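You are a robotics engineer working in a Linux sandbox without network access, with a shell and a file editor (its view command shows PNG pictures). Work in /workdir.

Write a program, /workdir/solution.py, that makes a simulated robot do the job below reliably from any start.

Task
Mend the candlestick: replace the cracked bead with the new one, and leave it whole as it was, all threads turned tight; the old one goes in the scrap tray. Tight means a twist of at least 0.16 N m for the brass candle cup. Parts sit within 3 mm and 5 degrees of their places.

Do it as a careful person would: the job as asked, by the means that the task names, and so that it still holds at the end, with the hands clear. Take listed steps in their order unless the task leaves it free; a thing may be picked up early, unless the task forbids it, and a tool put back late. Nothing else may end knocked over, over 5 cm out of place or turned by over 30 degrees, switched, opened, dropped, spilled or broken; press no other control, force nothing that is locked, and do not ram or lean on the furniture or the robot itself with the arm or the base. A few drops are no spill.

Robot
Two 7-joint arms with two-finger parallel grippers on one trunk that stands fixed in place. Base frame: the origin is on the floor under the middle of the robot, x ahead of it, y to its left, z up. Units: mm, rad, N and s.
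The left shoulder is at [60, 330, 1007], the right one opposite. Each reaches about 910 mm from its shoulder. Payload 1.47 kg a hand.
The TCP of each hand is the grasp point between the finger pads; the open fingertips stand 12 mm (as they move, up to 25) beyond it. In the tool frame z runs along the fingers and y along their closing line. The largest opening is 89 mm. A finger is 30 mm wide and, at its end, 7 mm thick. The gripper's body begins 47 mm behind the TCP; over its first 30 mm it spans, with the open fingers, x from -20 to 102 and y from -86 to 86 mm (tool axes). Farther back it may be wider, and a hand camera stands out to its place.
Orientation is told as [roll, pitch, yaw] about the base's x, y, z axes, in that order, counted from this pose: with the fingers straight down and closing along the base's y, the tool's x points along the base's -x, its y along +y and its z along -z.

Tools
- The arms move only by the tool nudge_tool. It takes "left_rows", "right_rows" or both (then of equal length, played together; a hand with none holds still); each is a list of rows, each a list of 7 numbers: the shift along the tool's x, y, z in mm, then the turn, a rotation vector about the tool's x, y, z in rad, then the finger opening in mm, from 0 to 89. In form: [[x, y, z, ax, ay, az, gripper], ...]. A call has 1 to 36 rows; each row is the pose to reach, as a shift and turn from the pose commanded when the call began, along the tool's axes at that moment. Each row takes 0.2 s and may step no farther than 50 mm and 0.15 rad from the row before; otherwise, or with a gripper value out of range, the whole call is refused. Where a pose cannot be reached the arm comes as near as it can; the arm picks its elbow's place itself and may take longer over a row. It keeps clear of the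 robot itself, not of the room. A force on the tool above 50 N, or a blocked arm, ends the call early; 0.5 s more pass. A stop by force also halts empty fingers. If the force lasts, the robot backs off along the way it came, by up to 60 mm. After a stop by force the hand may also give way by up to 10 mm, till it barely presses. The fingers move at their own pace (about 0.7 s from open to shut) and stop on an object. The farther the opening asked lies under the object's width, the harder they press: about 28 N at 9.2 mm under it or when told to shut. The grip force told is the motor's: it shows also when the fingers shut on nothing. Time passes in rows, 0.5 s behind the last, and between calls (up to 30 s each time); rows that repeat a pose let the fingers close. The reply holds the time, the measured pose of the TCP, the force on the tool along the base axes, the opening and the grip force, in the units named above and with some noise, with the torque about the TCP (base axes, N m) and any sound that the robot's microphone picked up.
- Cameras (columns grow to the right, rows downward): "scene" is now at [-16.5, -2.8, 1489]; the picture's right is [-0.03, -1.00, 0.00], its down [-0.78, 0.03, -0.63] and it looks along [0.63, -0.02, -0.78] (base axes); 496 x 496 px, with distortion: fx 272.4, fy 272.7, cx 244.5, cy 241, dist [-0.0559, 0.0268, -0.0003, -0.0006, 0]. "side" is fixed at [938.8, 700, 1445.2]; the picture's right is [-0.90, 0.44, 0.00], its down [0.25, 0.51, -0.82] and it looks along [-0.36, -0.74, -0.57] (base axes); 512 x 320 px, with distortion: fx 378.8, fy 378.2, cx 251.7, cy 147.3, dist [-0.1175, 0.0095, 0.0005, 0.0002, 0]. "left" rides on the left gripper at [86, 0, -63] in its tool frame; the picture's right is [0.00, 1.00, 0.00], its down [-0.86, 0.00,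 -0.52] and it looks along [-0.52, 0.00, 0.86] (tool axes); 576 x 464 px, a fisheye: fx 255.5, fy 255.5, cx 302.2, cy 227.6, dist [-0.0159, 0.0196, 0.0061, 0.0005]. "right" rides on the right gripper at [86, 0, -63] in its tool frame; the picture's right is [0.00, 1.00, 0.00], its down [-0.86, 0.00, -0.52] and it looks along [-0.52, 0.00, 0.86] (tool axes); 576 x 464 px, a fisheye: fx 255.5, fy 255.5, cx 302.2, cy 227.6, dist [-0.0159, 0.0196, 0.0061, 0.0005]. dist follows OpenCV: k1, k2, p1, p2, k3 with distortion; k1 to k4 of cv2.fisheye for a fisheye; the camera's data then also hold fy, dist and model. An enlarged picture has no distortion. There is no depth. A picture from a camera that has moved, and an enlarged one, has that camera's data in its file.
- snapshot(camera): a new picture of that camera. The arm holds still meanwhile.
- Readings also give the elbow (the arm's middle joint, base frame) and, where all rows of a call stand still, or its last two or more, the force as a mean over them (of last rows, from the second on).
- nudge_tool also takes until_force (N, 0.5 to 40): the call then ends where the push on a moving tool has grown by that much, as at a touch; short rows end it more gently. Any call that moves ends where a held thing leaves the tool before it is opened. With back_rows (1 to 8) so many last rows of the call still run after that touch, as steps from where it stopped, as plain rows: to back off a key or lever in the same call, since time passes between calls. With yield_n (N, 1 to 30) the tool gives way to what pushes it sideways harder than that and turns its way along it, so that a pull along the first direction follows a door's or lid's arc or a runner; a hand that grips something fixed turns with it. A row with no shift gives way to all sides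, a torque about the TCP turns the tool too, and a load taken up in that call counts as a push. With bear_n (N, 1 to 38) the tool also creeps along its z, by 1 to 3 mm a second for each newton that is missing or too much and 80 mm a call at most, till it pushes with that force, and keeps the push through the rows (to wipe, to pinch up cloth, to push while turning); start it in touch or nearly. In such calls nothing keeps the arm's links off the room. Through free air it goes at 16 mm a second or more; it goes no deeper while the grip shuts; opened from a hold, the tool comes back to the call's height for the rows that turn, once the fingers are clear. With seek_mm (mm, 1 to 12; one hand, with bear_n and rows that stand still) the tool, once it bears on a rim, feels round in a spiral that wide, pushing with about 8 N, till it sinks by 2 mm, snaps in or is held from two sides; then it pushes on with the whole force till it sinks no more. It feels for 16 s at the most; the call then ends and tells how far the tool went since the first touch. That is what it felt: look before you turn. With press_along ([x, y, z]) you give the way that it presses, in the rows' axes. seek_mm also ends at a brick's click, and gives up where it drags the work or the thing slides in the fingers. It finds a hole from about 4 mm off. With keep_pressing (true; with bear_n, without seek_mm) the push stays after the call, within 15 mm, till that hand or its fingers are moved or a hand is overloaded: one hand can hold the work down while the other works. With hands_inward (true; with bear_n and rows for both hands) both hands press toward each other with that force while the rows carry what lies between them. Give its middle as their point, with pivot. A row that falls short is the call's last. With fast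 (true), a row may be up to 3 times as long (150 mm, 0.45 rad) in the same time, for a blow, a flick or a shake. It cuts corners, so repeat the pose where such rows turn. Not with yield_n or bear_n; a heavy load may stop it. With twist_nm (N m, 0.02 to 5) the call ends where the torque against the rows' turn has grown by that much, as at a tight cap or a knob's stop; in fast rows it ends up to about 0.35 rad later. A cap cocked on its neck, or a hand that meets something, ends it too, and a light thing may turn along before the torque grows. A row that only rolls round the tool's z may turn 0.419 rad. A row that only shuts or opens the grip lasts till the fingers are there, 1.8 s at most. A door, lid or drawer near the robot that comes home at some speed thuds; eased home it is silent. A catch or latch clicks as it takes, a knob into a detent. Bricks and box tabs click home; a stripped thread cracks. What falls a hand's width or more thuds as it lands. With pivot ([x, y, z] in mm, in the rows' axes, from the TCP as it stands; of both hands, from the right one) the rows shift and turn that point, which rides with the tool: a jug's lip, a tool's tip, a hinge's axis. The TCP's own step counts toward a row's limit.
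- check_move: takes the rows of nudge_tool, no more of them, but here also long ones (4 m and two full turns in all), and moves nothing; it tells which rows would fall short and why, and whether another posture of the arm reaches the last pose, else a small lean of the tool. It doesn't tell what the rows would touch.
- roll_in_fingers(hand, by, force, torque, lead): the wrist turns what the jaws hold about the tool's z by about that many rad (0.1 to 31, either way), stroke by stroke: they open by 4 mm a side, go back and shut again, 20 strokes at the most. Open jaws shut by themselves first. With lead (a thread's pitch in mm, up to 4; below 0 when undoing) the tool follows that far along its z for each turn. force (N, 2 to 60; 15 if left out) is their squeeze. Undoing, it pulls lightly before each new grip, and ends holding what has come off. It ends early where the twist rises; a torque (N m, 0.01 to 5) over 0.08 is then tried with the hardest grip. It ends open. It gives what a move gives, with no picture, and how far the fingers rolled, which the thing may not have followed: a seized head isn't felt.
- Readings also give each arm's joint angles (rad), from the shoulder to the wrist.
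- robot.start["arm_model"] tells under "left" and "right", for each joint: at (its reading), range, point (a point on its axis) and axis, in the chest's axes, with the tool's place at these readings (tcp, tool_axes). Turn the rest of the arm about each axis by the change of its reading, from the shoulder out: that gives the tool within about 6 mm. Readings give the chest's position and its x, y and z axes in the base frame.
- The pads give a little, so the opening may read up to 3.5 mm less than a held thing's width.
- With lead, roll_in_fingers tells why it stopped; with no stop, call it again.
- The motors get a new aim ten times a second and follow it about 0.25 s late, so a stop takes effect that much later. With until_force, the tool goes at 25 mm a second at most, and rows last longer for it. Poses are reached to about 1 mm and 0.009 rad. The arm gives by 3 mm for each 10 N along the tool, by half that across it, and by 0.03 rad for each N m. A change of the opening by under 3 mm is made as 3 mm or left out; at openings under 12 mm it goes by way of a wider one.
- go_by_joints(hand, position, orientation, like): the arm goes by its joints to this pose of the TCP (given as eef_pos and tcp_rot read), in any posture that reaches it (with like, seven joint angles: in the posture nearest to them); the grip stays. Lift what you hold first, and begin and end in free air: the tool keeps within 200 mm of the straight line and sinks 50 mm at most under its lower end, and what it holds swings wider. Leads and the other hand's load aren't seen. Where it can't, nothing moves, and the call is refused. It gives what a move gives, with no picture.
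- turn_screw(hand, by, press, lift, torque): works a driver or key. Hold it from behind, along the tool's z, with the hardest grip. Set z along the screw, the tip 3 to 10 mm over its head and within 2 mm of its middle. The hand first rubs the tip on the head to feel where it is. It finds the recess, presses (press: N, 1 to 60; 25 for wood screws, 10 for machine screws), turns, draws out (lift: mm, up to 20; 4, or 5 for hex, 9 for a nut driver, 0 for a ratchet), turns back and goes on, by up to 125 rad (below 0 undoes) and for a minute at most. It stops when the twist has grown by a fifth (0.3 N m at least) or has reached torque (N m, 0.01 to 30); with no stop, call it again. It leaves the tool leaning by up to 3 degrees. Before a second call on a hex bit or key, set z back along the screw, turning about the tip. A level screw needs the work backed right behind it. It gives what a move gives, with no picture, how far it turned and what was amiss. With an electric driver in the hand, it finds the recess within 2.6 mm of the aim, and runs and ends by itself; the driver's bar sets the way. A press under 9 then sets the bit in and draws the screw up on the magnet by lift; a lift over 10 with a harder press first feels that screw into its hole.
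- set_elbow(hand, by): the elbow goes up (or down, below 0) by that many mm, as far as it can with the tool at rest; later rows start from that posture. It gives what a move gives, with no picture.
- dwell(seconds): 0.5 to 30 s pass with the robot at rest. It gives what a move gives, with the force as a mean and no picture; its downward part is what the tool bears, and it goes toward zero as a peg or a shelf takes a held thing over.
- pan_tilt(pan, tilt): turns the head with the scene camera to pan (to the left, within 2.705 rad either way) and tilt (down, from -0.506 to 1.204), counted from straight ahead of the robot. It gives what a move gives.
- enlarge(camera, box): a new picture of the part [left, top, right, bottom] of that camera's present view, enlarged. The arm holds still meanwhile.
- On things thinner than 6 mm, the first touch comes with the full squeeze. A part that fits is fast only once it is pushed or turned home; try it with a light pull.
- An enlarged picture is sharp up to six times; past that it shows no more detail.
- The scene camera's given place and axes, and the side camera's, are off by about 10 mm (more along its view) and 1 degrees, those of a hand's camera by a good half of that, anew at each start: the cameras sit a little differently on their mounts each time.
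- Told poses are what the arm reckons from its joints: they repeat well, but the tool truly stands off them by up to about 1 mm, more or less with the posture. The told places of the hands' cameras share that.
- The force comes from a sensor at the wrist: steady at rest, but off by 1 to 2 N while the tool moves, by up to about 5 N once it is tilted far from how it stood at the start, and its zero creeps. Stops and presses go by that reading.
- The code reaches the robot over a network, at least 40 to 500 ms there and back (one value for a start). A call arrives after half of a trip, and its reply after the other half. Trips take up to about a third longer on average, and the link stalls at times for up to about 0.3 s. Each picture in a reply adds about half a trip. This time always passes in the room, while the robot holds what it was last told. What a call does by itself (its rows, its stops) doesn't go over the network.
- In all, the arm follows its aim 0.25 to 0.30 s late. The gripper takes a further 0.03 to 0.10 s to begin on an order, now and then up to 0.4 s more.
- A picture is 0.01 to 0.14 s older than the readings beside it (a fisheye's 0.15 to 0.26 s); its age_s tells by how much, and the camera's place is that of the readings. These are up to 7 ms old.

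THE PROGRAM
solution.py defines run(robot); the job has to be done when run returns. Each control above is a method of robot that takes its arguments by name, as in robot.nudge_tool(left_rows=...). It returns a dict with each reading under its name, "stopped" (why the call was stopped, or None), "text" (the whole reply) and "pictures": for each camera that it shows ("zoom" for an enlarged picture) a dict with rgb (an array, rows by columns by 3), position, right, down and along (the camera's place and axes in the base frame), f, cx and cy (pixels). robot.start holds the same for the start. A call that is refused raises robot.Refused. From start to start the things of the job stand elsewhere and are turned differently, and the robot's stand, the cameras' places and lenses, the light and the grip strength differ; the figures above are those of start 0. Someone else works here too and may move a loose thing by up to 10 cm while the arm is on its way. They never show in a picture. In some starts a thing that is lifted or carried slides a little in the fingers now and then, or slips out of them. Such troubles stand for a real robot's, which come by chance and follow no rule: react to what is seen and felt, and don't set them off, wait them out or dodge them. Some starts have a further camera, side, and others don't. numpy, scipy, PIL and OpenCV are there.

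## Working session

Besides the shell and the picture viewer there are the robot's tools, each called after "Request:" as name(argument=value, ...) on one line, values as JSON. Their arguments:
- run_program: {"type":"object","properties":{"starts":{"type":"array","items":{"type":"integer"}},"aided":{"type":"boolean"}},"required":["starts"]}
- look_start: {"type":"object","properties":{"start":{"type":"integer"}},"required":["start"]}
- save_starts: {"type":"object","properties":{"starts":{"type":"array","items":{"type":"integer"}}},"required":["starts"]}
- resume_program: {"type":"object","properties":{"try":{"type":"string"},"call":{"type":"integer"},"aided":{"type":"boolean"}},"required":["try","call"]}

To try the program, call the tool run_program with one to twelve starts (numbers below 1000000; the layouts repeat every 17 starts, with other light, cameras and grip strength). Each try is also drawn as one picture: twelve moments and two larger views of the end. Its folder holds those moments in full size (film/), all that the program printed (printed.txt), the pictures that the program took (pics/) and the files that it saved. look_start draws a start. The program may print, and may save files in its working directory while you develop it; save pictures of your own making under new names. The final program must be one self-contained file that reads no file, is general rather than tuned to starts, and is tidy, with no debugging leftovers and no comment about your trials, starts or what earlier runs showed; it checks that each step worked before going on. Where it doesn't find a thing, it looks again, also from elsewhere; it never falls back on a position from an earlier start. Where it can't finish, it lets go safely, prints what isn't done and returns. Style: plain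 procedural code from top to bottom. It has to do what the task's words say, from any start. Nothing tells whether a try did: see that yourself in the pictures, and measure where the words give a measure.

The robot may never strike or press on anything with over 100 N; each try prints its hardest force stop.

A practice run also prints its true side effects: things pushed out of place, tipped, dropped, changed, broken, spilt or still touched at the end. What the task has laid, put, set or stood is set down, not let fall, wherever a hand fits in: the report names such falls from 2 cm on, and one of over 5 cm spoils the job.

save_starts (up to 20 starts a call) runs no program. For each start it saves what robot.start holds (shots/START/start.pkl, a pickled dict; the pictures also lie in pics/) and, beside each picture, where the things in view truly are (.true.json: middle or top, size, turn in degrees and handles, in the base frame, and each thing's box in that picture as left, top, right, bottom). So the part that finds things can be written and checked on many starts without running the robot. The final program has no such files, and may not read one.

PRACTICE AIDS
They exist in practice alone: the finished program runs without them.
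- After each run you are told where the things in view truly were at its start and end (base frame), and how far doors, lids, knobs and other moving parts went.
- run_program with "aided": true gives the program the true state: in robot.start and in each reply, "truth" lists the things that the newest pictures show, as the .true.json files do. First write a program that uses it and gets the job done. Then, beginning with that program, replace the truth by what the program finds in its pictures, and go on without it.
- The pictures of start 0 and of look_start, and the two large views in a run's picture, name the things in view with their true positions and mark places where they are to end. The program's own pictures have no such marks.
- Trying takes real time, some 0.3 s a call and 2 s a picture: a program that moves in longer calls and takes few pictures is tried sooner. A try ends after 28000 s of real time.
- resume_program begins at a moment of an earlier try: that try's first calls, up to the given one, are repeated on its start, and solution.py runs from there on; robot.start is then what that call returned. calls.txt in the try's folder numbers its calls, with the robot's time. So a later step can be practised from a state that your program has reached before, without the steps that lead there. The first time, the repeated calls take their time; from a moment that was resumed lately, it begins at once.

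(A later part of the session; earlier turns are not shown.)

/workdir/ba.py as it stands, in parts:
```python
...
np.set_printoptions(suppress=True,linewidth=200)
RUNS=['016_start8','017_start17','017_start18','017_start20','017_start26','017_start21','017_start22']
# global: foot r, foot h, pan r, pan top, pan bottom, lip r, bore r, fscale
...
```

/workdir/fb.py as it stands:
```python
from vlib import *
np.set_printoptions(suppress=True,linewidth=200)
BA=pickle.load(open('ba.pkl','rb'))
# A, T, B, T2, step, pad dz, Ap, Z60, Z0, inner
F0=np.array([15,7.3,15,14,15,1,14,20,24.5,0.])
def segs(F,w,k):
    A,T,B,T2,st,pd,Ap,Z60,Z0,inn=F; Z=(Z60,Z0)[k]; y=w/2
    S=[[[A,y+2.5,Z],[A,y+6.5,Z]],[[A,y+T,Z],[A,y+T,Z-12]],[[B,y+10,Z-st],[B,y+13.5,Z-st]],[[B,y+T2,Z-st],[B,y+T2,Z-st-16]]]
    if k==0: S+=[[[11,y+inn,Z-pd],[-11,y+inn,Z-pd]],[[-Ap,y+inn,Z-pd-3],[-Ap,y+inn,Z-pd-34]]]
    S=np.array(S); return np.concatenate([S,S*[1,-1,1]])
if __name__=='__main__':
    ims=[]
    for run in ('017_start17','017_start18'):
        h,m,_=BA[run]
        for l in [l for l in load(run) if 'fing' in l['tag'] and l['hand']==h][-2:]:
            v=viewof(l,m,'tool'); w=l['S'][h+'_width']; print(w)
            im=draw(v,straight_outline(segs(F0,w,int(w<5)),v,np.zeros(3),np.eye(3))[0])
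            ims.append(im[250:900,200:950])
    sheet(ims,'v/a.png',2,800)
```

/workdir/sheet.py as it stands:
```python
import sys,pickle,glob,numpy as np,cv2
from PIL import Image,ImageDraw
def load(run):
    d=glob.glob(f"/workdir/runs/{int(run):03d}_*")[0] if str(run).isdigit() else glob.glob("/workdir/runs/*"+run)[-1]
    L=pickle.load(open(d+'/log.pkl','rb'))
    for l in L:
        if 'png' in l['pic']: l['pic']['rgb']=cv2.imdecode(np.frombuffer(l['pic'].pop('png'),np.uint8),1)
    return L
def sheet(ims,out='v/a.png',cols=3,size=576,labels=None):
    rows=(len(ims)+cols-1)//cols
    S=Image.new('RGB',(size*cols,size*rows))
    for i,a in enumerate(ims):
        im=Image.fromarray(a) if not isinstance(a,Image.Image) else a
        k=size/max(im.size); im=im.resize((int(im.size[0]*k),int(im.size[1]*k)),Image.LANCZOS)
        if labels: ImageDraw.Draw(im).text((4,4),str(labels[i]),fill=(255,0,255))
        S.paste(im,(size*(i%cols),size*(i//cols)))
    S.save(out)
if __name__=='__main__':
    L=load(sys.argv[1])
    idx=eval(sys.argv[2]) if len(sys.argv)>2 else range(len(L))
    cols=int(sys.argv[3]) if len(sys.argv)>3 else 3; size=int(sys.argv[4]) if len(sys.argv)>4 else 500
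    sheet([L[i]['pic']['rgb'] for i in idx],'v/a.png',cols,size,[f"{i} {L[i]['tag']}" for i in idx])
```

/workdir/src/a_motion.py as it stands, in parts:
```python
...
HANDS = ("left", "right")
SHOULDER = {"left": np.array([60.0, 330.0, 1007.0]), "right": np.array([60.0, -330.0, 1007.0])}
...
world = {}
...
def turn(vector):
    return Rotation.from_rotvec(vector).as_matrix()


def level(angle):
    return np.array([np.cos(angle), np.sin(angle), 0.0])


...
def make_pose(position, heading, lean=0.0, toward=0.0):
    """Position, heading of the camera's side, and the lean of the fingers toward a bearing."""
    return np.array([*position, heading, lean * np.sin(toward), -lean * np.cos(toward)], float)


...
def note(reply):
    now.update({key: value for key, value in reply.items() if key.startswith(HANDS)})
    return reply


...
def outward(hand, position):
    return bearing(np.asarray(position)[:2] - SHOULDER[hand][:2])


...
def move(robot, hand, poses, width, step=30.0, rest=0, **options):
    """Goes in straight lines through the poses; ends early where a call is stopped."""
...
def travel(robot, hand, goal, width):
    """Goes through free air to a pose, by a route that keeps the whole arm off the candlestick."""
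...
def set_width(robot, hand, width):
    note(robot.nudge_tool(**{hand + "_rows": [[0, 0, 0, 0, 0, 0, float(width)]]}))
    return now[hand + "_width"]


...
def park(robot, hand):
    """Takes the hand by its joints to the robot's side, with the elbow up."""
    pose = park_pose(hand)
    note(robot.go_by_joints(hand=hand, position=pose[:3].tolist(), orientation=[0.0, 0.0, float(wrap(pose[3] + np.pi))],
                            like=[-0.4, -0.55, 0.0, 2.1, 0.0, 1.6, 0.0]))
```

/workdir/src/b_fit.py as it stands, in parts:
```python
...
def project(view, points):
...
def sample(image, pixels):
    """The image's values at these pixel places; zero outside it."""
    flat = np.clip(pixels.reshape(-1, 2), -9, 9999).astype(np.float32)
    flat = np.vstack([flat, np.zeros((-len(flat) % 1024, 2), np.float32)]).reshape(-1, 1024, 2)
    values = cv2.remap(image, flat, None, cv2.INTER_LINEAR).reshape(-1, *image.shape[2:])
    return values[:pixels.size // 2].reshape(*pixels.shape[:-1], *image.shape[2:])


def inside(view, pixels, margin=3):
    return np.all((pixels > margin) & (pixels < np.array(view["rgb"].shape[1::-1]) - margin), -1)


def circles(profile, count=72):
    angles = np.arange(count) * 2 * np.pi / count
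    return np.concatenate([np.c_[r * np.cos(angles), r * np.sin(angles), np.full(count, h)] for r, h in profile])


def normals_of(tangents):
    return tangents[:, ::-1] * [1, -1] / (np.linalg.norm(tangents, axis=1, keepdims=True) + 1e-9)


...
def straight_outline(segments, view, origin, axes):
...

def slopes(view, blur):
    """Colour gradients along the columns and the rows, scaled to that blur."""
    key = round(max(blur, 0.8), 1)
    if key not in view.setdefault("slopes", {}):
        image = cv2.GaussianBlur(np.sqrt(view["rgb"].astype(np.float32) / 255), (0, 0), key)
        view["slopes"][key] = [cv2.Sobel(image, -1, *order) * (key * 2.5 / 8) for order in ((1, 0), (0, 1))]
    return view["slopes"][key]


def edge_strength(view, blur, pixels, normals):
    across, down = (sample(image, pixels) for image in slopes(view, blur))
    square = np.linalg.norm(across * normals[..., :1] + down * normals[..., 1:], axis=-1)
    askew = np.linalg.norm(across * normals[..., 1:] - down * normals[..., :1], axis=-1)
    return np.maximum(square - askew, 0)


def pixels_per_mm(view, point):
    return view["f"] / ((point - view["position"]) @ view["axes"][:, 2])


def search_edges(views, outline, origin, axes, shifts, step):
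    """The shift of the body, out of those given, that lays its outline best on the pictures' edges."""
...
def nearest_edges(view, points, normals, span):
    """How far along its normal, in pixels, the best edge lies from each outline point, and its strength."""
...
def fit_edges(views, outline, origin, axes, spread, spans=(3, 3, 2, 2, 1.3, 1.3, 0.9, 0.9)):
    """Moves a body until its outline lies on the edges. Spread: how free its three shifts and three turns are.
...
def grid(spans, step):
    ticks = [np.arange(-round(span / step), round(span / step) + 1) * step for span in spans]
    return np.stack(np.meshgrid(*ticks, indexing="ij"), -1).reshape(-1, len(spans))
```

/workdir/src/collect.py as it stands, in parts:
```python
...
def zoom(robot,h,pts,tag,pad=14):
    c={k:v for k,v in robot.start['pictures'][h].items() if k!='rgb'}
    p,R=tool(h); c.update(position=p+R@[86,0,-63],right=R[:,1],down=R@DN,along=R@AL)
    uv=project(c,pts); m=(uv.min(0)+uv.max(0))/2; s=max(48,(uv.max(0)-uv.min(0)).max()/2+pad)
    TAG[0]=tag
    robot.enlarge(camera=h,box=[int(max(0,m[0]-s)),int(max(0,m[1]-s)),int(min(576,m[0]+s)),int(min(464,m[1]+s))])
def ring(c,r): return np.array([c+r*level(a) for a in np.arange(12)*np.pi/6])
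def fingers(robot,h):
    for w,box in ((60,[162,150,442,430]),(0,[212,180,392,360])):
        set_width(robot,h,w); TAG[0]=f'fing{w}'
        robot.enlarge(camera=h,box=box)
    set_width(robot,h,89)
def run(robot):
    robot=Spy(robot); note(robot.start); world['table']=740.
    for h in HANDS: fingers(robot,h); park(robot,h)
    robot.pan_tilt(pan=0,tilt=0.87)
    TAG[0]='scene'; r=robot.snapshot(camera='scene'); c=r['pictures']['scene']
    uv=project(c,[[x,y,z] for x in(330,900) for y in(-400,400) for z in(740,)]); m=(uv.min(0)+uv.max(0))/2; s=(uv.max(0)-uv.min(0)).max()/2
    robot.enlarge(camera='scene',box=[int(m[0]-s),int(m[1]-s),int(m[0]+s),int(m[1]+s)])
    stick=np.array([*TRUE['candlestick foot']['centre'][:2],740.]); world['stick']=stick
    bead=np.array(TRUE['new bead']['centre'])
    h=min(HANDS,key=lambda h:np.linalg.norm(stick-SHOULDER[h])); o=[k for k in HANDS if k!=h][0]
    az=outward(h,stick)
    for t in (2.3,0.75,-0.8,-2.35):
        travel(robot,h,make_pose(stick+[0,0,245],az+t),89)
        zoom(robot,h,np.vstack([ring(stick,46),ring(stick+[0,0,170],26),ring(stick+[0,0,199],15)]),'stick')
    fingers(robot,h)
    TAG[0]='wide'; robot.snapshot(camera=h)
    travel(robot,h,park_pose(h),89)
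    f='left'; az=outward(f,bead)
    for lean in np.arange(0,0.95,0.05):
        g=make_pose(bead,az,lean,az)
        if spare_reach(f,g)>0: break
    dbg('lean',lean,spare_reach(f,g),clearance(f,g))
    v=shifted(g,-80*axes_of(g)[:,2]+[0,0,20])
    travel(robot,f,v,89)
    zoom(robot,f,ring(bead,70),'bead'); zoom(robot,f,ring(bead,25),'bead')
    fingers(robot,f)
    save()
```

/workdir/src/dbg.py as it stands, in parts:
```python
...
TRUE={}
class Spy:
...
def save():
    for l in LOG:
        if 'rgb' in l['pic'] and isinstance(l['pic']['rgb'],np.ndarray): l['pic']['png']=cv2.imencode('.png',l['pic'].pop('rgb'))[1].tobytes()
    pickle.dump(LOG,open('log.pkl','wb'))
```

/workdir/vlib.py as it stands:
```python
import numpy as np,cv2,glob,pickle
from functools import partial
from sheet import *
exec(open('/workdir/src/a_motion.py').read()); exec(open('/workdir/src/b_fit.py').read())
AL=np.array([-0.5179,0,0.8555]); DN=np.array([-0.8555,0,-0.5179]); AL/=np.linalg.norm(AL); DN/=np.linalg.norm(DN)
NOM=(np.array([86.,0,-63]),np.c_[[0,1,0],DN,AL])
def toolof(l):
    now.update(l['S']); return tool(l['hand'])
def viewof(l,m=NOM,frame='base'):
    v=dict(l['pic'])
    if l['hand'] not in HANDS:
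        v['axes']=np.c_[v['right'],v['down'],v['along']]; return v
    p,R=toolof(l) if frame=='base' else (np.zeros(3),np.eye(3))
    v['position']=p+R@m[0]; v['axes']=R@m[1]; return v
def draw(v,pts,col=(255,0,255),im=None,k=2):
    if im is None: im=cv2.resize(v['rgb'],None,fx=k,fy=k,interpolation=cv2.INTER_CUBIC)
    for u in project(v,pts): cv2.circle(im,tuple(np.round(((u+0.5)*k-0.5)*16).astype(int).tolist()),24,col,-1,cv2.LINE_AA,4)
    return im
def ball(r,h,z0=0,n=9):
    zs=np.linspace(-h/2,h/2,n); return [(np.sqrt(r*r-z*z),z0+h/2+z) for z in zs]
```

View /workdir/v/a.png

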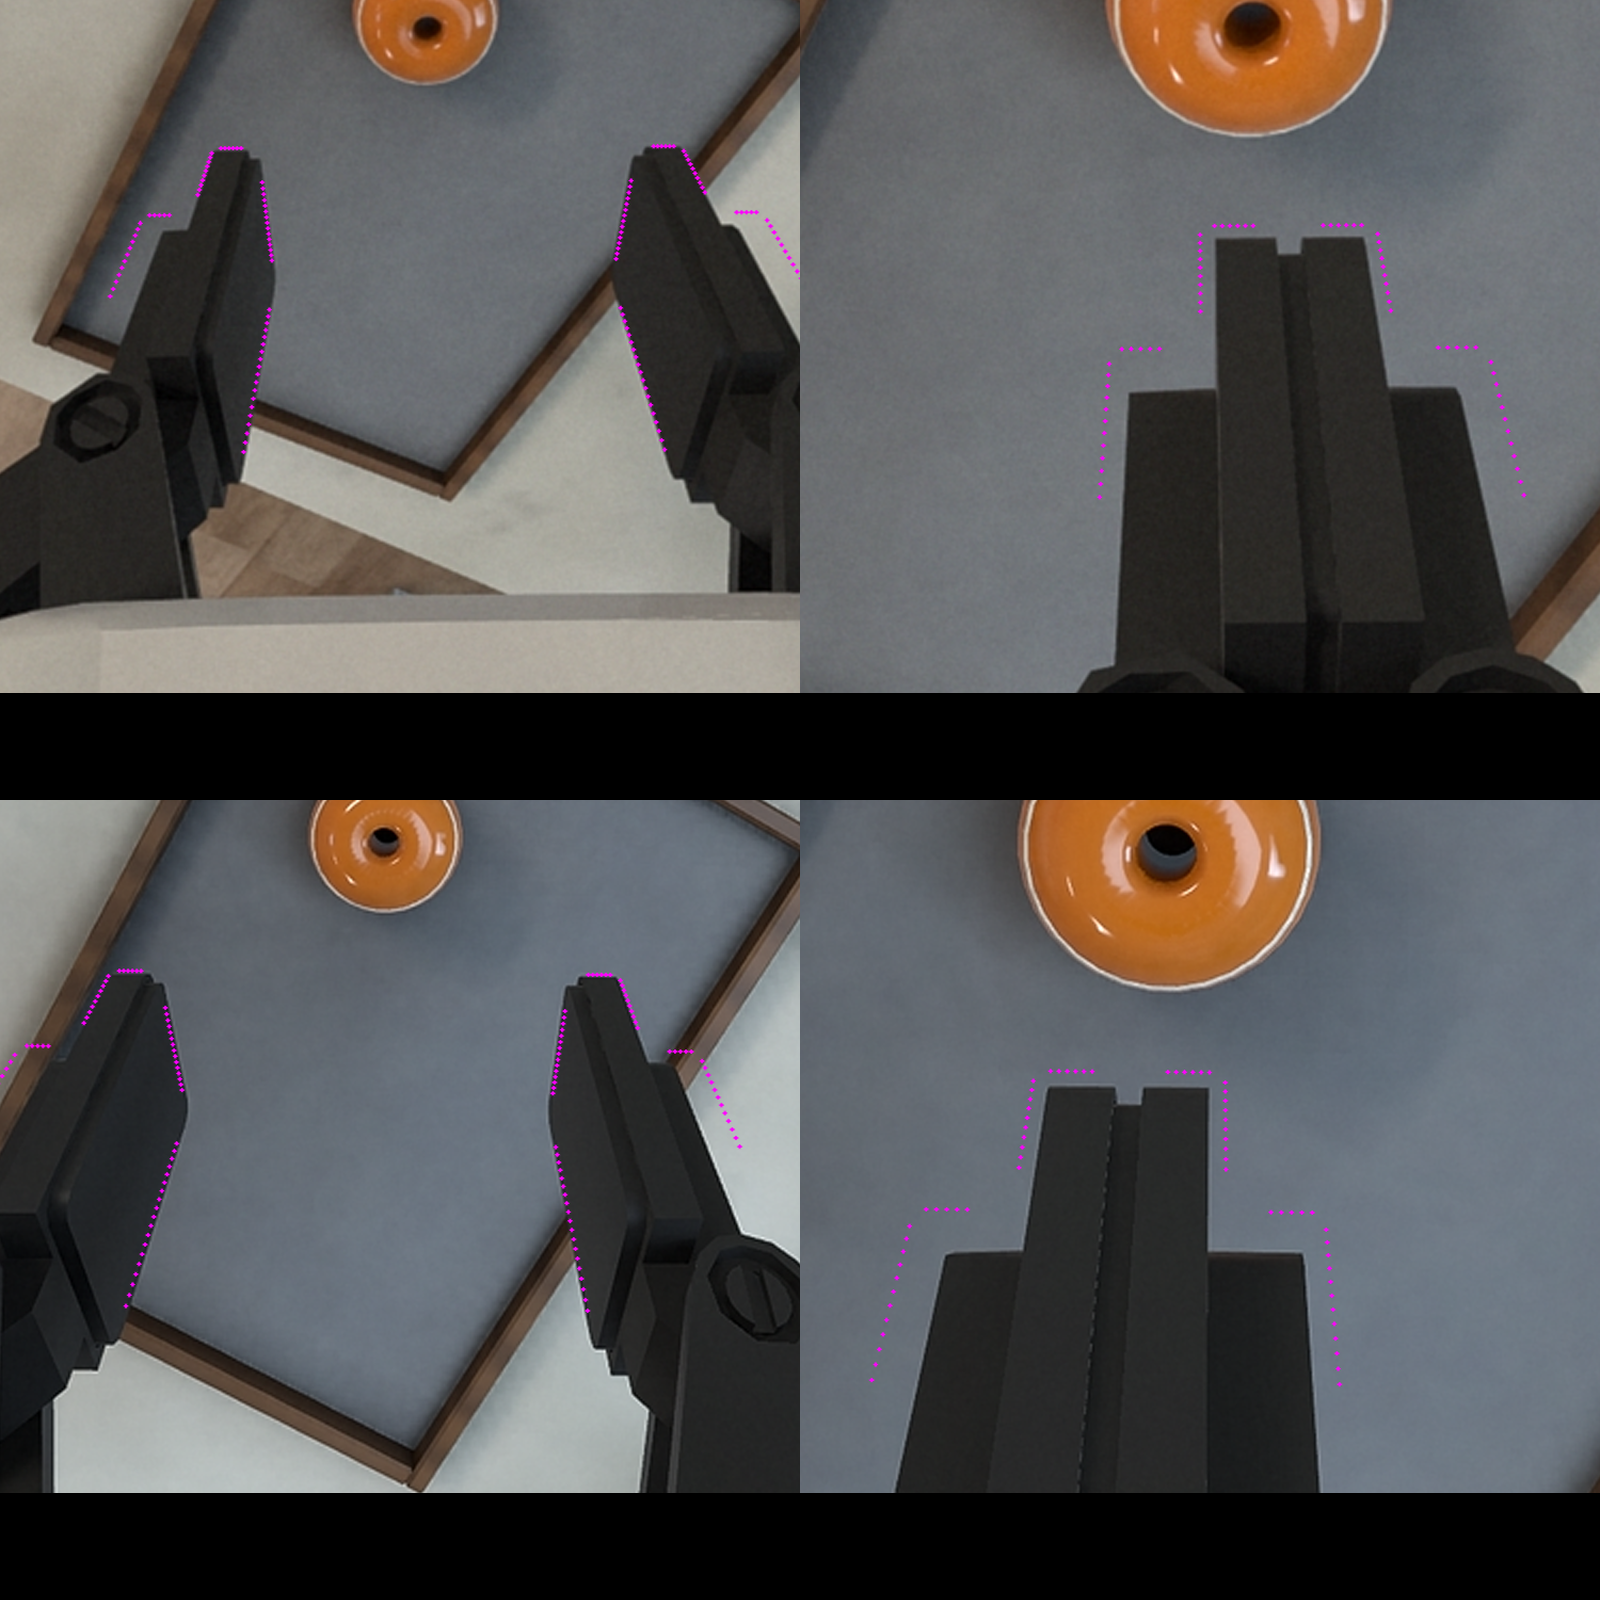

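```bash
cd /workdir && cat > fb2.py <<'E'
from fb import *
import sys
F=np.array([15,6.3,9.5,13.5,15,1,14,20,23.5,0.]); Fp=F.copy(); FS=np.array([2,2,4,3,4,2,2,1e-3,2,1.])
D=[]
for run in BA:
    A=load(run)
    for h in HANDS:
        L=[l for l in A if l['hand']==h and ('fing60' in l['tag'] or 'fing0' in l['tag'])]
        if len(L)<2 or run=='016_start8': continue
        V=[viewof(l,NOM,'tool') for l in L]
        for v,l in zip(V,L): v['w']=l['S'][h+'_width']; v['slopes']={}
        ol=lambda v,o,a: straight_outline(segs(F,v['w'],int(v['w']<5)),v,o,a)
        o=search_edges(V,ol,np.zeros(3),np.eye(3),grid((12,12,30),1.5)@NOM[1].T,1.5)
        o,a,q=fit_edges(V,ol,o,np.eye(3),np.array([9,9,9,.01,.01,.01]),(2,2,1.5,1.5,1,1))
        D.append(dict(run=run,h=h,V=V,P=np.r_[a.T@(NOM[0]-o)-NOM[0],Rotation.from_matrix(a.T).as_rotvec()])); 
def view(v,P): return dict(v,position=NOM[0]+P[:3],axes=turn(P[3:6])@NOM[1])
SH=np.linspace(.1,.9,9)[None,:,None]
def pts(F,w):
    S=segs(F,w,int(w<5)); return (S[:,:1]+SH*(S[:,1:]-S[:,:1])).reshape(-1,3),S
nf=len(F); n=nf+6*len(D)
for span in [1.5,1.5,1.2,1,1,.8,.8,.6,.6,.6,.6,.6]:
    H=np.zeros((n,n)); b=np.zeros(n); res=[]; H[range(nf),range(nf)]=1/FS**2; b[:nf]=(Fp-F)/FS**2
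    for k,d in enumerate(D):
        P=d['P']; ix=np.r_[0:nf,nf+6*k:nf+6*k+6]; S=np.array([20,20,20,.02,.02,.02]); H[ix[nf:],ix[nf:]]+=1/S**2; b[ix[nf:]]-=P/S**2
        for v0 in d['V']:
            v=view(v0,P); X,S=pts(F,v['w']); N=np.repeat(normals_of(np.diff(project(v,S),axis=1)[:,0]),9,0); u=project(v,X); sc=pixels_per_mm(v,np.zeros(3))
            off,st=nearest_edges(v,X,N,max(2.5,span*sc)); J=[]
            for j in range(nf+6):
                e=np.zeros(nf+6); e[j]=1e-4
                J.append(np.sum((project(view(v0,P+e[nf:]),pts(F+e[:nf],v['w'])[0])-u)*N,1)/1e-4)
            J=np.array(J).T; w=st/(st+.05)/(1+(off/sc/(.4*span))**2)**2/.25
            H[np.ix_(ix,ix)]+=J.T@(J*w[:,None]); b[ix]+=J.T@(w*off); res.append(np.median(np.abs(off)))
    x=np.linalg.solve(H,b); F=F+x[:nf]
    for k,d in enumerate(D): d['P']=d['P']+x[nf+6*k:nf+6*k+6]
print(F.round(2),np.mean(res).round(2)); sd=np.sqrt(np.diag(np.linalg.inv(H))); print(sd[:nf].round(2),sd[nf:nf+6].round(4))
for d in D:
    P=d['P']; s=''
    if BA[d['run']][0]==d['h']:
        m=BA[d['run']][1]; s=f"  diff {(NOM[0]+P[:3]-m[0]).round(2)} {((P[3:]-Rotation.from_matrix(m[1]@NOM[1].T).as_rotvec())*1000).round(1)}"
    print(d['run'],d['h'],len(d['V']),P[:3].round(2),(P[3:]*1000).round(1),s)
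pickle.dump({(d['run'],d['h']):(NOM[0]+d['P'][:3],turn(d['P'][3:])@NOM[1]) for d in D},open('fb.pkl','wb'))
E
time python3 fb2.py
```

```text
[15.69  5.88  7.8  12.67 11.56 -1.31 14.21 20.   23.16 -0.75] 0.29
[1.3  0.01 1.3  0.01 0.04 0.19 1.31 0.   0.02 0.07] [1.3392 0.1338 0.3666 0.001  0.004  0.0009]
017_start17 left 6 [ 3.11 -7.33 -9.08] [-8.2 15.9  4.3]   diff [-1.66  0.01  3.48] [-3.7 -0.5  2.2]
017_start17 right 2 [-2.05 -0.02  8.48] [ 9.9  7.4 -5.9] 
017_start18 left 6 [0.68 5.69 0.3 ] [ 6.3 13.7 -4.9]   diff [-1.3  -0.35  3.86] [-1.7 -5.5 -0.9]
017_start18 right 2 [ 1.31  4.46 -2.04] [-2.9 18.9  3. ] 
017_start20 left 4 [-2.32 -4.66  2.05] [-3.3  3.1  7.1] 
017_start20 right 4 [ 0.45 -4.9  -2.18] [-2.7 14.7 -0.3]   diff [-1.27  0.13  3.49] [-1.  -2.9  0.4]
017_start26 left 4 [-0.   -2.16  4.37] [-13.7  -6.1   8. ] 
017_start26 right 4 [-0.24  3.25 13.  ] [-13.4  10.6  -5.3]   diff [-1.89 -0.4   3.11] [ 0.1  1.3 -4. ]
017_start21 left 4 [-5.32 -0.36  7.53] [-6.   0.2  1.9] 
017_start21 right 4 [ 7.94  5.65 -3.51] [-2.5  2.8 -5.7]   diff [-1.26 -0.49  3.47] [-0.7 -2.6 -3.6]
017_start22 left 6 [-5.98  1.47 14.26] [-9.3 -5.2 -3.6]   diff [-1.26 -1.71  3.59] [ -1.5  -5.  -19. ]
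017_start22 right 2 [-2.51  1.71  7.44] [ 4.  17.7 -4.3] 
real	0m11.874s
user	0m9.484s
sys	0m3.235s
```

```bash
cd /workdir && python3 - <<'E'
s=open('src/collect.py').read()
a=s.index('def run')
s=s[:a]+'''def run(robot):
    robot=Spy(robot); note(robot.start); world['table']=740.
    for h in HANDS: park(robot,h)
    robot.snapshot(camera='scene')
    stick=np.array([*TRUE['candlestick foot']['centre'][:2],740.]); world['stick']=stick
    h=min(HANDS,key=lambda h:np.linalg.norm(stick-SHOULDER[h]))
    az=outward(h,stick)
    def look(): zoom(robot,h,np.vstack([ring(stick,46),ring(stick+[0,0,170],26),ring(stick+[0,0,199],15)]),'stick',pad=20)
    for t in (1.57,0,-1.57):
        for z in (228,270,330):
            travel(robot,h,make_pose(stick+[0,0,z],az+t),89); look()
        fingers(robot,h)
    for dx,z in((-70,240),(-120,200),(60,260)):
        travel(robot,h,make_pose(stick+[0,0,z]-dx*level(az-1.57),az-1.57),89); look()
    for lean,z,d in ((0.5,200,70),(0.9,150,90)):
        travel(robot,h,make_pose(stick+[0,0,z]+d*level(az-1.57),az-1.57,lean,az+1.57),89); look()
    travel(robot,h,make_pose(stick+[0,0,245],az-1.57),0)
    move(robot,h,[make_pose(stick+[0,0,215],az-1.57)],0,step=1,until_force=2)
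    note(robot.dwell(seconds=1))
    travel(robot,h,make_pose(stick+[0,0,260],az-1.57),0)
    spot=stick+[130,0,0]
    travel(robot,h,make_pose(spot+[0,0,260],az-0.5),0)
    travel(robot,h,make_pose(spot+[0,0,40],az-0.5),0); fingers(robot,h); set_width(robot,h,0)
    move(robot,h,[make_pose(spot+[0,0,15],az-0.5)],0,step=1,until_force=2)
    note(robot.dwell(seconds=1))
    for w in (30,60,89):
        travel(robot,h,make_pose(spot+[0,0,32],az-0.5),w); set_width(robot,h,w)
        move(robot,h,[make_pose(spot+[0,0,5],az-0.5)],w,step=1,until_force=2)
        note(robot.dwell(seconds=1))
    save()
'''
open('src/collect2.py','w').write(s)
E
cat src/a_motion.py src/dbg.py src/collect2.py > solution.py
```

```text
(no output)
```

Request:
run_program(starts=[34], aided=true)

```text
start 34: the program ran to its end; ended at 132 s after 72 calls; force stops 0; side effects: none; picture: runs/018_start34/film.png
truly, at the start (base frame, mm): candlestick foot middle [513.0, 20.0, 825.0], turned 160.0 degrees; blue glass bead middle [513.0, 20.0, 783.0], turned 160.0 degrees; brass spacer middle [513.0, 20.0, 804.0], turned 160.0 degrees; green glass bead middle [513.0, 20.0, 824.0], turned 160.0 degrees; new bead middle [784.0, 175.0, 759.0], turned -131.0 degrees; red glass bead middle [513.0, 20.0, 882.0], turned 160.0 degrees; brass drip pan middle [513.0, 20.0, 902.0], turned 160.0 degrees; brass candle cup middle [513.0, 20.0, 920.0], turned 160.0 degrees; cracked bead middle [513.0, 20.0, 854.0], turned 160.0 degrees; scrap tray top [590.0, -138.0, 744.0], turned -135.0 degrees
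truly, at the end (base frame, mm): candlestick foot middle [513.0, 20.0, 825.0], turned 160.0 degrees; blue glass bead middle [513.0, 20.0, 783.0], turned 160.0 degrees; brass spacer middle [513.0, 20.0, 804.0], turned 160.0 degrees; green glass bead middle [513.0, 20.0, 824.0], turned 160.0 degrees; new bead middle [784.0, 175.0, 759.0], turned -131.0 degrees; red glass bead middle [513.0, 20.0, 882.0], turned 160.0 degrees; brass drip pan middle [513.0, 20.0, 902.0], turned 160.0 degrees; brass candle cup middle [513.0, 20.0, 920.0], turned 160.0 degrees; cracked bead middle [513.0, 20.0, 854.0], turned 160.0 degrees; scrap tray top [590.0, -138.0, 744.0], turned -135.0 degrees; scrap tray middle [590.0, -138.0, 754.0], turned -135.0 degrees; repair tray middle [726.0, 193.0, 746.0], turned -131.0 degrees; leaflet middle [922.0, -36.0, 873.0], turned -134.0 degrees
```

```bash
cd /workdir && grep -E "dwell|until_force" runs/018*/log.txt | cut -c1-150; python3 - <<'E'
from sheet import *
L=[l for l in load(18) if 'stick' in l['tag']]
sheet([l['pic']['rgb'] for l in L[9:14]+L[:1]],'v/a.png',3,560)
E
```

```text
  #48 nudge l t80.4 [512.8, 20.4, 963.0] [0.005, 0.0, 0.974] F [-0.2, 0.3, 0.6] T [-0.01, -0.03, 0.0] w 0.0 g 22.8 q [-0.4, 0.7, 1.3, 1.7, -0.6, 1.3, 
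  #49 dwell r t82.5 [329.8, -449.9, 1130.0] [-0.002, 0.002, 2.738] F [-0.2, -0.1, 0.3] T [0.0, -0.03, -0.01] w 88.8 g 0.0 q [-0.4, -0.6, -0.0, 2.1, 0.
  #59 nudge l t103.5 [642.7, 19.9, 764.0] [-0.003, -0.002, 2.044] F [-0.3, 0.2, 0.4] T [-0.01, -0.04, 0.0] w 0.0 g 22.8 q [0.0, 1.1, 0.8, 1.3, -0.8, 1
  #60 dwell r t105.5 [329.8, -449.9, 1130.0] [-0.002, 0.002, 2.738] F [0.0, -0.2, 0.2] T [0.03, 0.0, 0.0] w 88.8 g 0.0 q [-0.4, -0.6, -0.0, 2.1, 0.0, 
  #63 nudge l t111.0 [643.1, 20.1, 764.8] [0.005, 0.002, 2.038] F [-0.1, 0.0, 0.2] T [-0.01, -0.01, -0.01] w 30.0 g 0.0 q [-0.0, 1.1, 0.8, 1.3, -0.8, 
  #64 dwell r t113.0 [329.8, -449.9, 1129.9] [-0.002, 0.002, 2.738] F [-0.1, -0.2, 0.3] T [0.02, -0.02, 0.0] w 88.8 g 0.1 q [-0.4, -0.6, -0.0, 2.1, 0.
  #67 nudge l t119.3 [642.8, 19.3, 761.0] [0.002, -0.005, 2.039] F [-0.1, 0.1, 0.3] T [0.01, 0.0, 0.0] w 60.0 g 0.1 q [0.0, 1.1, 0.8, 1.2, -0.8, 1.1, 
  #68 dwell r t121.3 [329.8, -449.9, 1130.0] [-0.002, 0.002, 2.738] F [0.0, -0.1, 0.2] T [0.01, -0.01, 0.0] w 88.8 g 0.0 q [-0.4, -0.6, -0.0, 2.1, 0.0
  #71 nudge l t129.4 [643.2, 20.4, 752.2] [-0.002, 0.0, 2.042] F [-0.1, 0.2, 0.3] T [-0.01, 0.01, 0.0] w 88.8 g 0.1 q [0.0, 1.1, 0.8, 1.3, -0.8, 1.1, 
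  #72 dwell r t131.4 [329.8, -449.9, 1129.9] [-0.002, 0.002, 2.738] F [-0.2, -0.3, 0.0] T [0.04, -0.03, 0.01] w 88.8 g 0.0 q [-0.4, -0.6, -0.0, 2.1, 0
```

View /workdir/v/a.png

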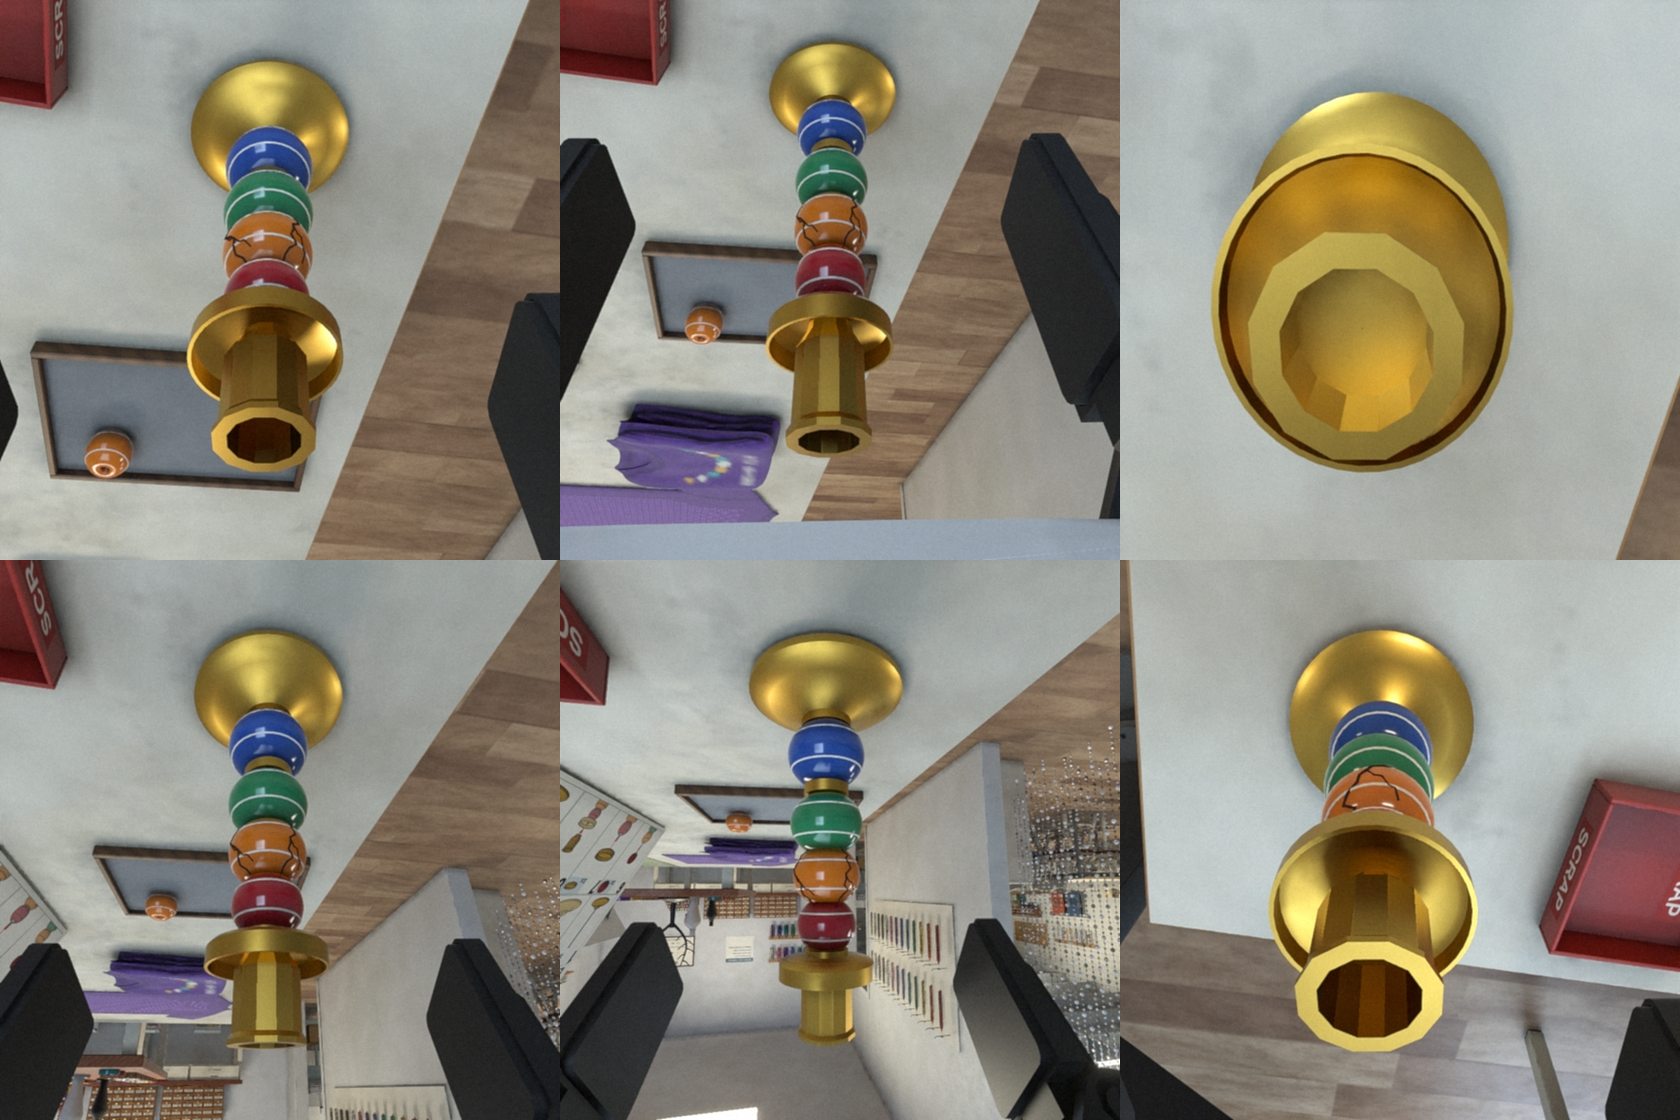

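```bash
cd /workdir && cat > ba2.py <<'E'
from fb import *
import sys
FB=pickle.load(open('fb.pkl','rb'))
PR=dict(A=(15.5,1),T=(5.9,1),B=(7.8,2),T2=(12.7,1),st=(11.6,1),pd=(0,2),Ap=(14.2,1),Z60=(20.9,.2),Z0=(24,.2),inn=(-.5,1),
 fr=(46,1),fh0=(0,.01),fh1=(4,1),pr=(26,.5),pt=(170,1.5),pb=(162,2),lr=(14.6,.5),lz=(199,.05),br=(10.5,.5),
 r1=(23,.5),z1=(43,1),c1=(21,3),r2=(21,.5),z2=(84.5,1),c2=(19.5,3),r3=(19,.5),z3=(114.5,1),c3=(18,3),r4=(16.5,.5),z4=(142,1),c4=(16,3))
K=list(PR); G0=np.array([PR[k][0] for k in K],float); GS=np.array([PR[k][1] for k in K]); G=G0.copy(); ng=len(G)
def sph(r,z,c,h): return [(r*np.sqrt(1-(s/c)**2),z+s) for s in np.linspace(-h/2,h/2,13)]
def bodies(G):
    g=dict(zip(K,G))
    return [([(g['fr'],g['fh0']),(g['fr'],g['fh1'])],1)]+[(sph(g[f'r{i}'],g[f'z{i}'],g[f'c{i}'],h),1) for i,h in zip((1,2,3,4),(34,31,29,26))]+[([(g['pr'],g['pb']),(g['pr'],g['pt'])],1),([(12.5,170),(12.8,195)],2),([(g['lr'],g['lz'])],1),([(g['br'],g['lz'])],0)]
def ids_of(v,o):
    out=[];cov=[]
    for bi,(prof,solid) in list(enumerate(bodies(G)))[::-1]:
        cloud=o+circles(prof); px=project(v,cloud).astype(np.float32); order=cv2.convexHull(px,returnPoints=False).ravel(); loop=np.r_[order,order[0]]
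        ln=np.r_[0,np.cumsum(np.linalg.norm(np.diff(px[loop],axis=0),axis=1))]; s=np.interp(np.linspace(0,ln[-1],60,endpoint=False),ln,np.arange(len(loop)))
        i=s.astype(int); t=(s-i)[:,None]; a,b=loop[i],loop[i+1]; seen=project(v,cloud[a]*(1-t)+cloud[b]*t); sh=inside(v,seen)
        for c in cov: sh&=np.array([cv2.pointPolygonTest(c,tuple(map(float,p)),True)<-3 for p in seen])
        if solid!=2: out.append((bi,a[sh],b[sh],t[sh],normals_of(np.roll(seen,-1,0)-np.roll(seen,1,0))[sh]))
        if solid: cov.append(px[order])
    return out
def spts(G,o,ids):
    B=bodies(G); out=[]
    for bi,a,b,t,_ in ids:
        c=circles(B[bi][0]); out.append(o+c[a]*(1-t)+c[b]*t)
    return np.concatenate(out)
SH=np.linspace(.1,.9,9)[None,:,None]
def fpts(G,w):
    S=segs(G[:10],w,int(w<5)); return (S[:,:1]+SH*(S[:,1:]-S[:,:1])).reshape(-1,3),S
D=[]
for run in list(BA)[1:]+['018_start34']:
    A=load(run); h=[l for l in A if 'stick' in l['tag']][0]['hand']; V=[]
    for l in A:
        if l['hand']==h and ('fing' in l['tag'] or 'stick' in l['tag']):
            v=viewof(l,NOM,'tool'); v['w']=l['S'][h+'_width']; v['slopes']={}; v['T']=toolof(l) if 'stick' in l['tag'] else None; V.append(v)
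            if v['T']: st=l['world']['stick']
    Fv=[v for v in V if not v['T']]; F=np.array([15.69,5.88,7.8,12.67,11.56,-1.31,14.21,20.9,24.05,-0.75])
    ol=lambda v,o,a: straight_outline(segs(F,v['w'],int(v['w']<5)),v,o,a)
    o=search_edges(Fv,ol,np.zeros(3),np.eye(3),grid((12,12,30),1.5)@NOM[1].T,1.5)
    o,a,q=fit_edges(Fv,ol,o,np.eye(3),np.array([9,9,9,.01,.01,.01]),(2,2,1.5,1.5,1,1))
    D.append(dict(run=run,h=h,V=V,st=st,P=np.r_[a.T@(NOM[0]-o)-NOM[0],Rotation.from_matrix(a.T).as_rotvec(),0,0,0]))
def view(v,P):
    p,R=v['T'] or (np.zeros(3),np.eye(3))
    return dict(v,position=p+R@(NOM[0]+P[:3]),axes=R@turn(P[3:6])@NOM[1])
n=ng+9*len(D); G[:10]=F
for span in [3,2.5,2,2,1.5,1.5,1,1,.8,.8]:
    H=np.zeros((n,n)); b=np.zeros(n); res=[[],[]]; H[range(ng),range(ng)]=1/GS**2; b[:ng]=(G0-G)/GS**2
    for k,d in enumerate(D):
        P=d['P']; ix=np.r_[0:ng,ng+9*k:ng+9*k+9]; S=np.array([20,20,20,.02,.02,.02,2,2,.7]); H[ix[ng:],ix[ng:]]+=1/S**2; b[ix[ng:]]-=P/S**2; d['draw']=[]
        for v0 in d['V']:
            v=view(v0,P)
            if v['T']:
                ids=ids_of(v,d['st']+P[6:]); N=np.concatenate([i[4] for i in ids]); fn=lambda G,P: spts(G,d['st']+P[6:],ids); sc=pixels_per_mm(v,d['st']+[0,0,150]); sp=span; act=range(10,ng+9); sig=3.
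            else:
                N=np.repeat(normals_of(np.diff(project(v,fpts(G,v['w'])[1]),axis=1)[:,0]),9,0); fn=lambda G,P: fpts(G,v['w'])[0]; sc=pixels_per_mm(v,np.zeros(3)); sp=span*.7; act=[*range(10),*range(ng,ng+6)]; sig=1.
            X=fn(G,P); u=project(v,X); off,st=nearest_edges(v,X,N,max(2.5,sp*sc)); J=np.zeros((len(X),ng+9))
            for j in act:
                e=np.zeros(ng+9); e[j]=1e-4
                J[:,j]=np.sum((project(view(v0,P+e[ng:]),fn(G+e[:ng],P+e[ng:]))-u)*N,1)/1e-4
            w=st/(st+.05)/(1+(off/sc/(.4*sp))**2)**2/sig**2
            H[np.ix_(ix,ix)]+=J.T@(J*w[:,None]); b[ix]+=J.T@(w*off); res[bool(v['T'])].append(np.median(np.abs(off)))
            if v['T']: d['draw'].append((v,X))
    x=np.linalg.solve(H,b); G=G+x[:ng]
    for k,d in enumerate(D): d['P']=d['P']+x[ng+9*k:ng+9*k+9]
print({k:round(float(g),2) for k,g in zip(K,G)},np.mean(res[0]).round(2),np.mean(res[1]).round(2))
for d in D: P=d['P']; print(d['run'],d['h'],P[:3].round(2),(P[3:6]*1000).round(1),P[6:].round(2))
pickle.dump({(d['run'],d['h']):((NOM[0]+d['P'][:3],turn(d['P'][3:6])@NOM[1]),d['st']+d['P'][6:]) for d in D},open('ba2.pkl','wb'))
sheet([draw(*D[-1]['draw'][i]) for i in(0,10,12,13)],'v/a.png',2,800)
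E
time python3 ba2.py
```

```text
Still running in the background as job /tmp/bash_jobs.1000/871770b24e3f (pid 2714).
```

View /workdir/v/a.png

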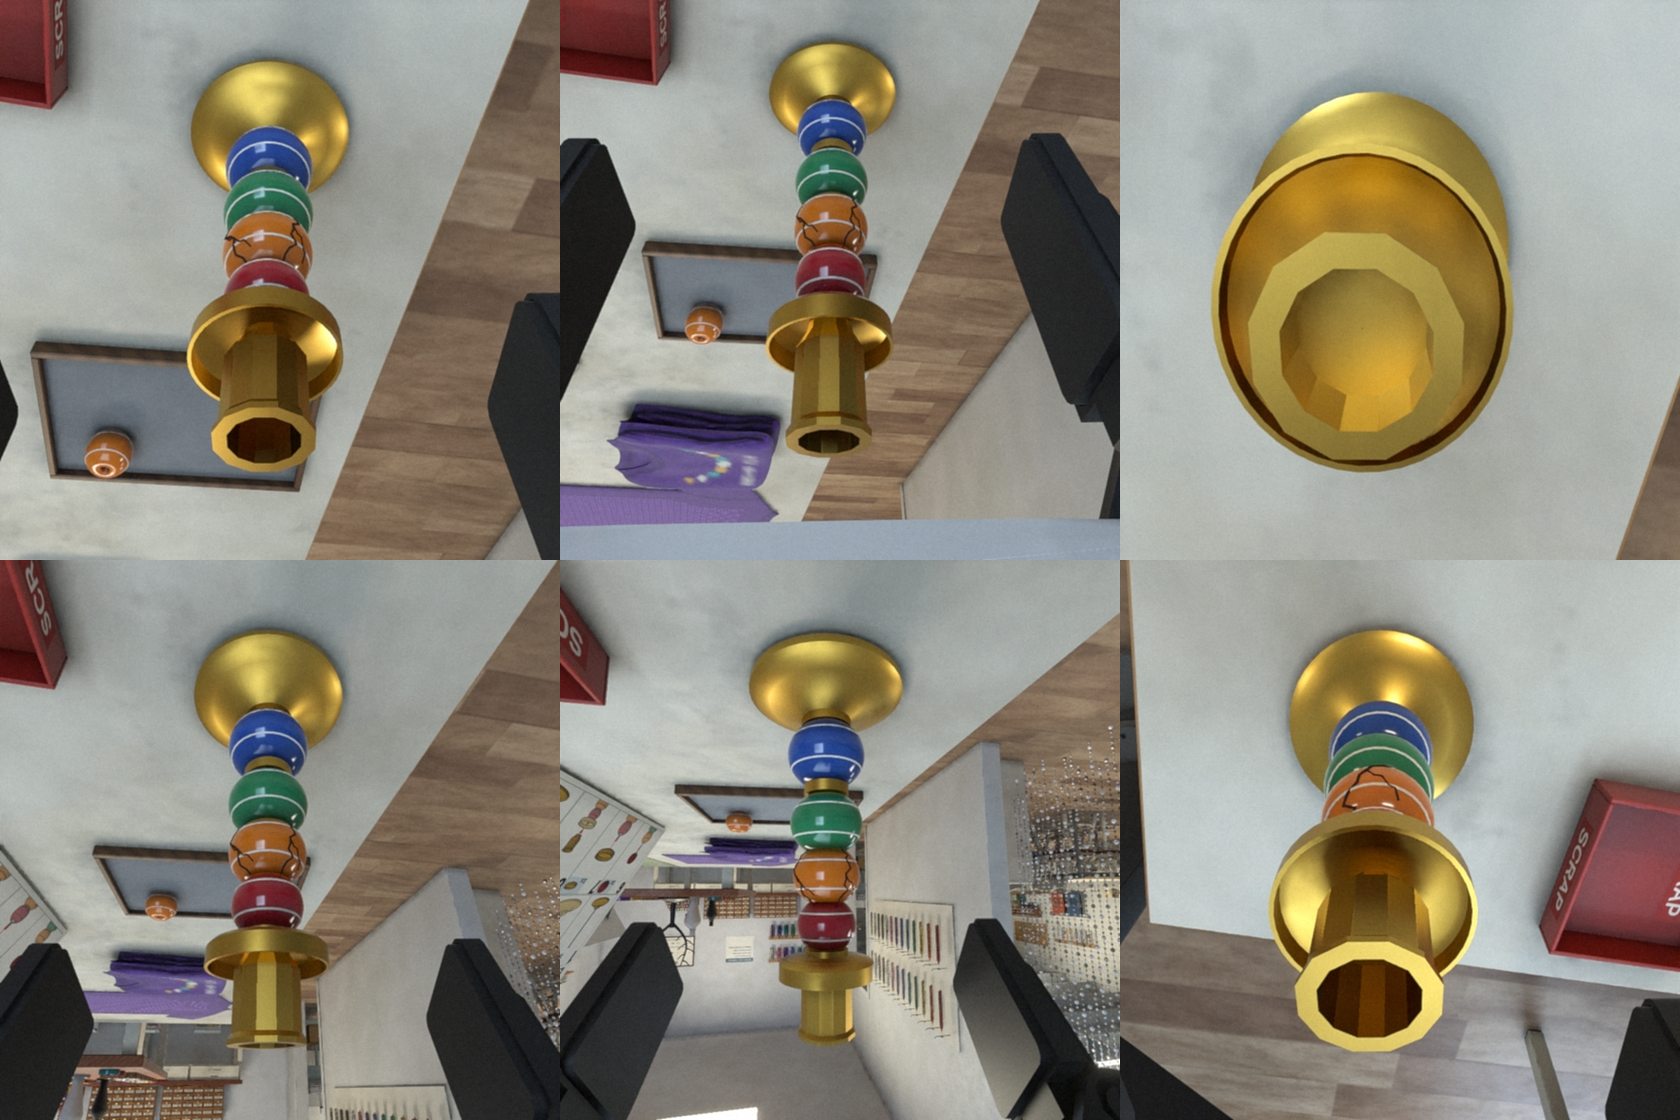

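```bash
cd /workdir && cat /tmp/bash_jobs.1000/871770b24e3f/stderr | tail -5; python3 - <<'E'
s=open('src/b_fit.py').read()
a=s.index('def slopes'); b=s.index('def edge_strength')
s=s[:a]+'''def edge_strength(view, blur, pixels, normals):
    """The colour step across the normals, less the step along the outline, at that blur."""
    blur = max(blur, 0.8)
    image = cv2.GaussianBlur(np.sqrt(view["rgb"].astype(np.float32) / 255), (0, 0), blur)
    across, down = (sample(cv2.Sobel(image, -1, *order), pixels) * (blur * 2.5 / 8) for order in ((1, 0), (0, 1)))
'''+s[s.index('    square = np.linalg.norm'):]
open('src/b_fit.py','w').write(s)
E
export OMP_NUM_THREADS=1 OPENBLAS_NUM_THREADS=1; time timeout 500 python3 ba2.py
```

```text
bash: line 136:  2717 Killed                     python3 ba2.py

real	9m49.066s
user	0m9.470s
sys	3m48.732s
{'A': 14.61, 'T': 5.89, 'B': 6.67, 'T2': 12.67, 'st': 8.64, 'pd': -0.66, 'Ap': 14.45, 'Z60': 20.59, 'Z0': 23.84, 'inn': -1.01, 'fr': 45.56, 'fh0': 0.0, 'fh1': 4.14, 'pr': 25.21, 'pt': 170.06, 'pb': 162.46, 'lr': 14.58, 'lz': 198.97, 'br': 10.44, 'r1': 22.72, 'z1': 42.87, 'c1': 21.14, 'r2': 20.67, 'z2': 84.39, 'c2': 18.89, 'r3': 18.45, 'z3': 113.95, 'c3': 17.31, 'r4': 16.38, 'z4': 142.08, 'c4': 15.45} 0.27 0.66
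017_start17 left [ 1.41 -6.9  -9.1 ] [-5.9 23.7  7.2] [-0.41  0.38 -0.65]
017_start18 left [-1.38  5.99 -0.15] [ 7.3 26.9 -2.1] [-0.46 -0.11 -0.79]
017_start20 right [-1.3  -4.87 -2.33] [-1.4 24.  -1. ] [-0.37 -0.04 -0.81]
017_start26 right [-1.75  3.25 12.93] [-13.   17.7  -5.5] [ 0.91  0.39 -0.69]
017_start21 right [ 6.13  5.92 -3.61] [-1.8 11.8 -3.1] [ 0.4   0.08 -0.94]
017_start22 left [-7.75  1.67 13.81] [-8.7  7.5 -1.3] [-0.7   0.3  -0.85]
018_start34 left [-10.42   4.9    8.89] [-13.8  11.4   3.6] [-0.44  0.05 -1.04]
real	0m26.286s
user	0m25.357s
sys	0m1.055s
```

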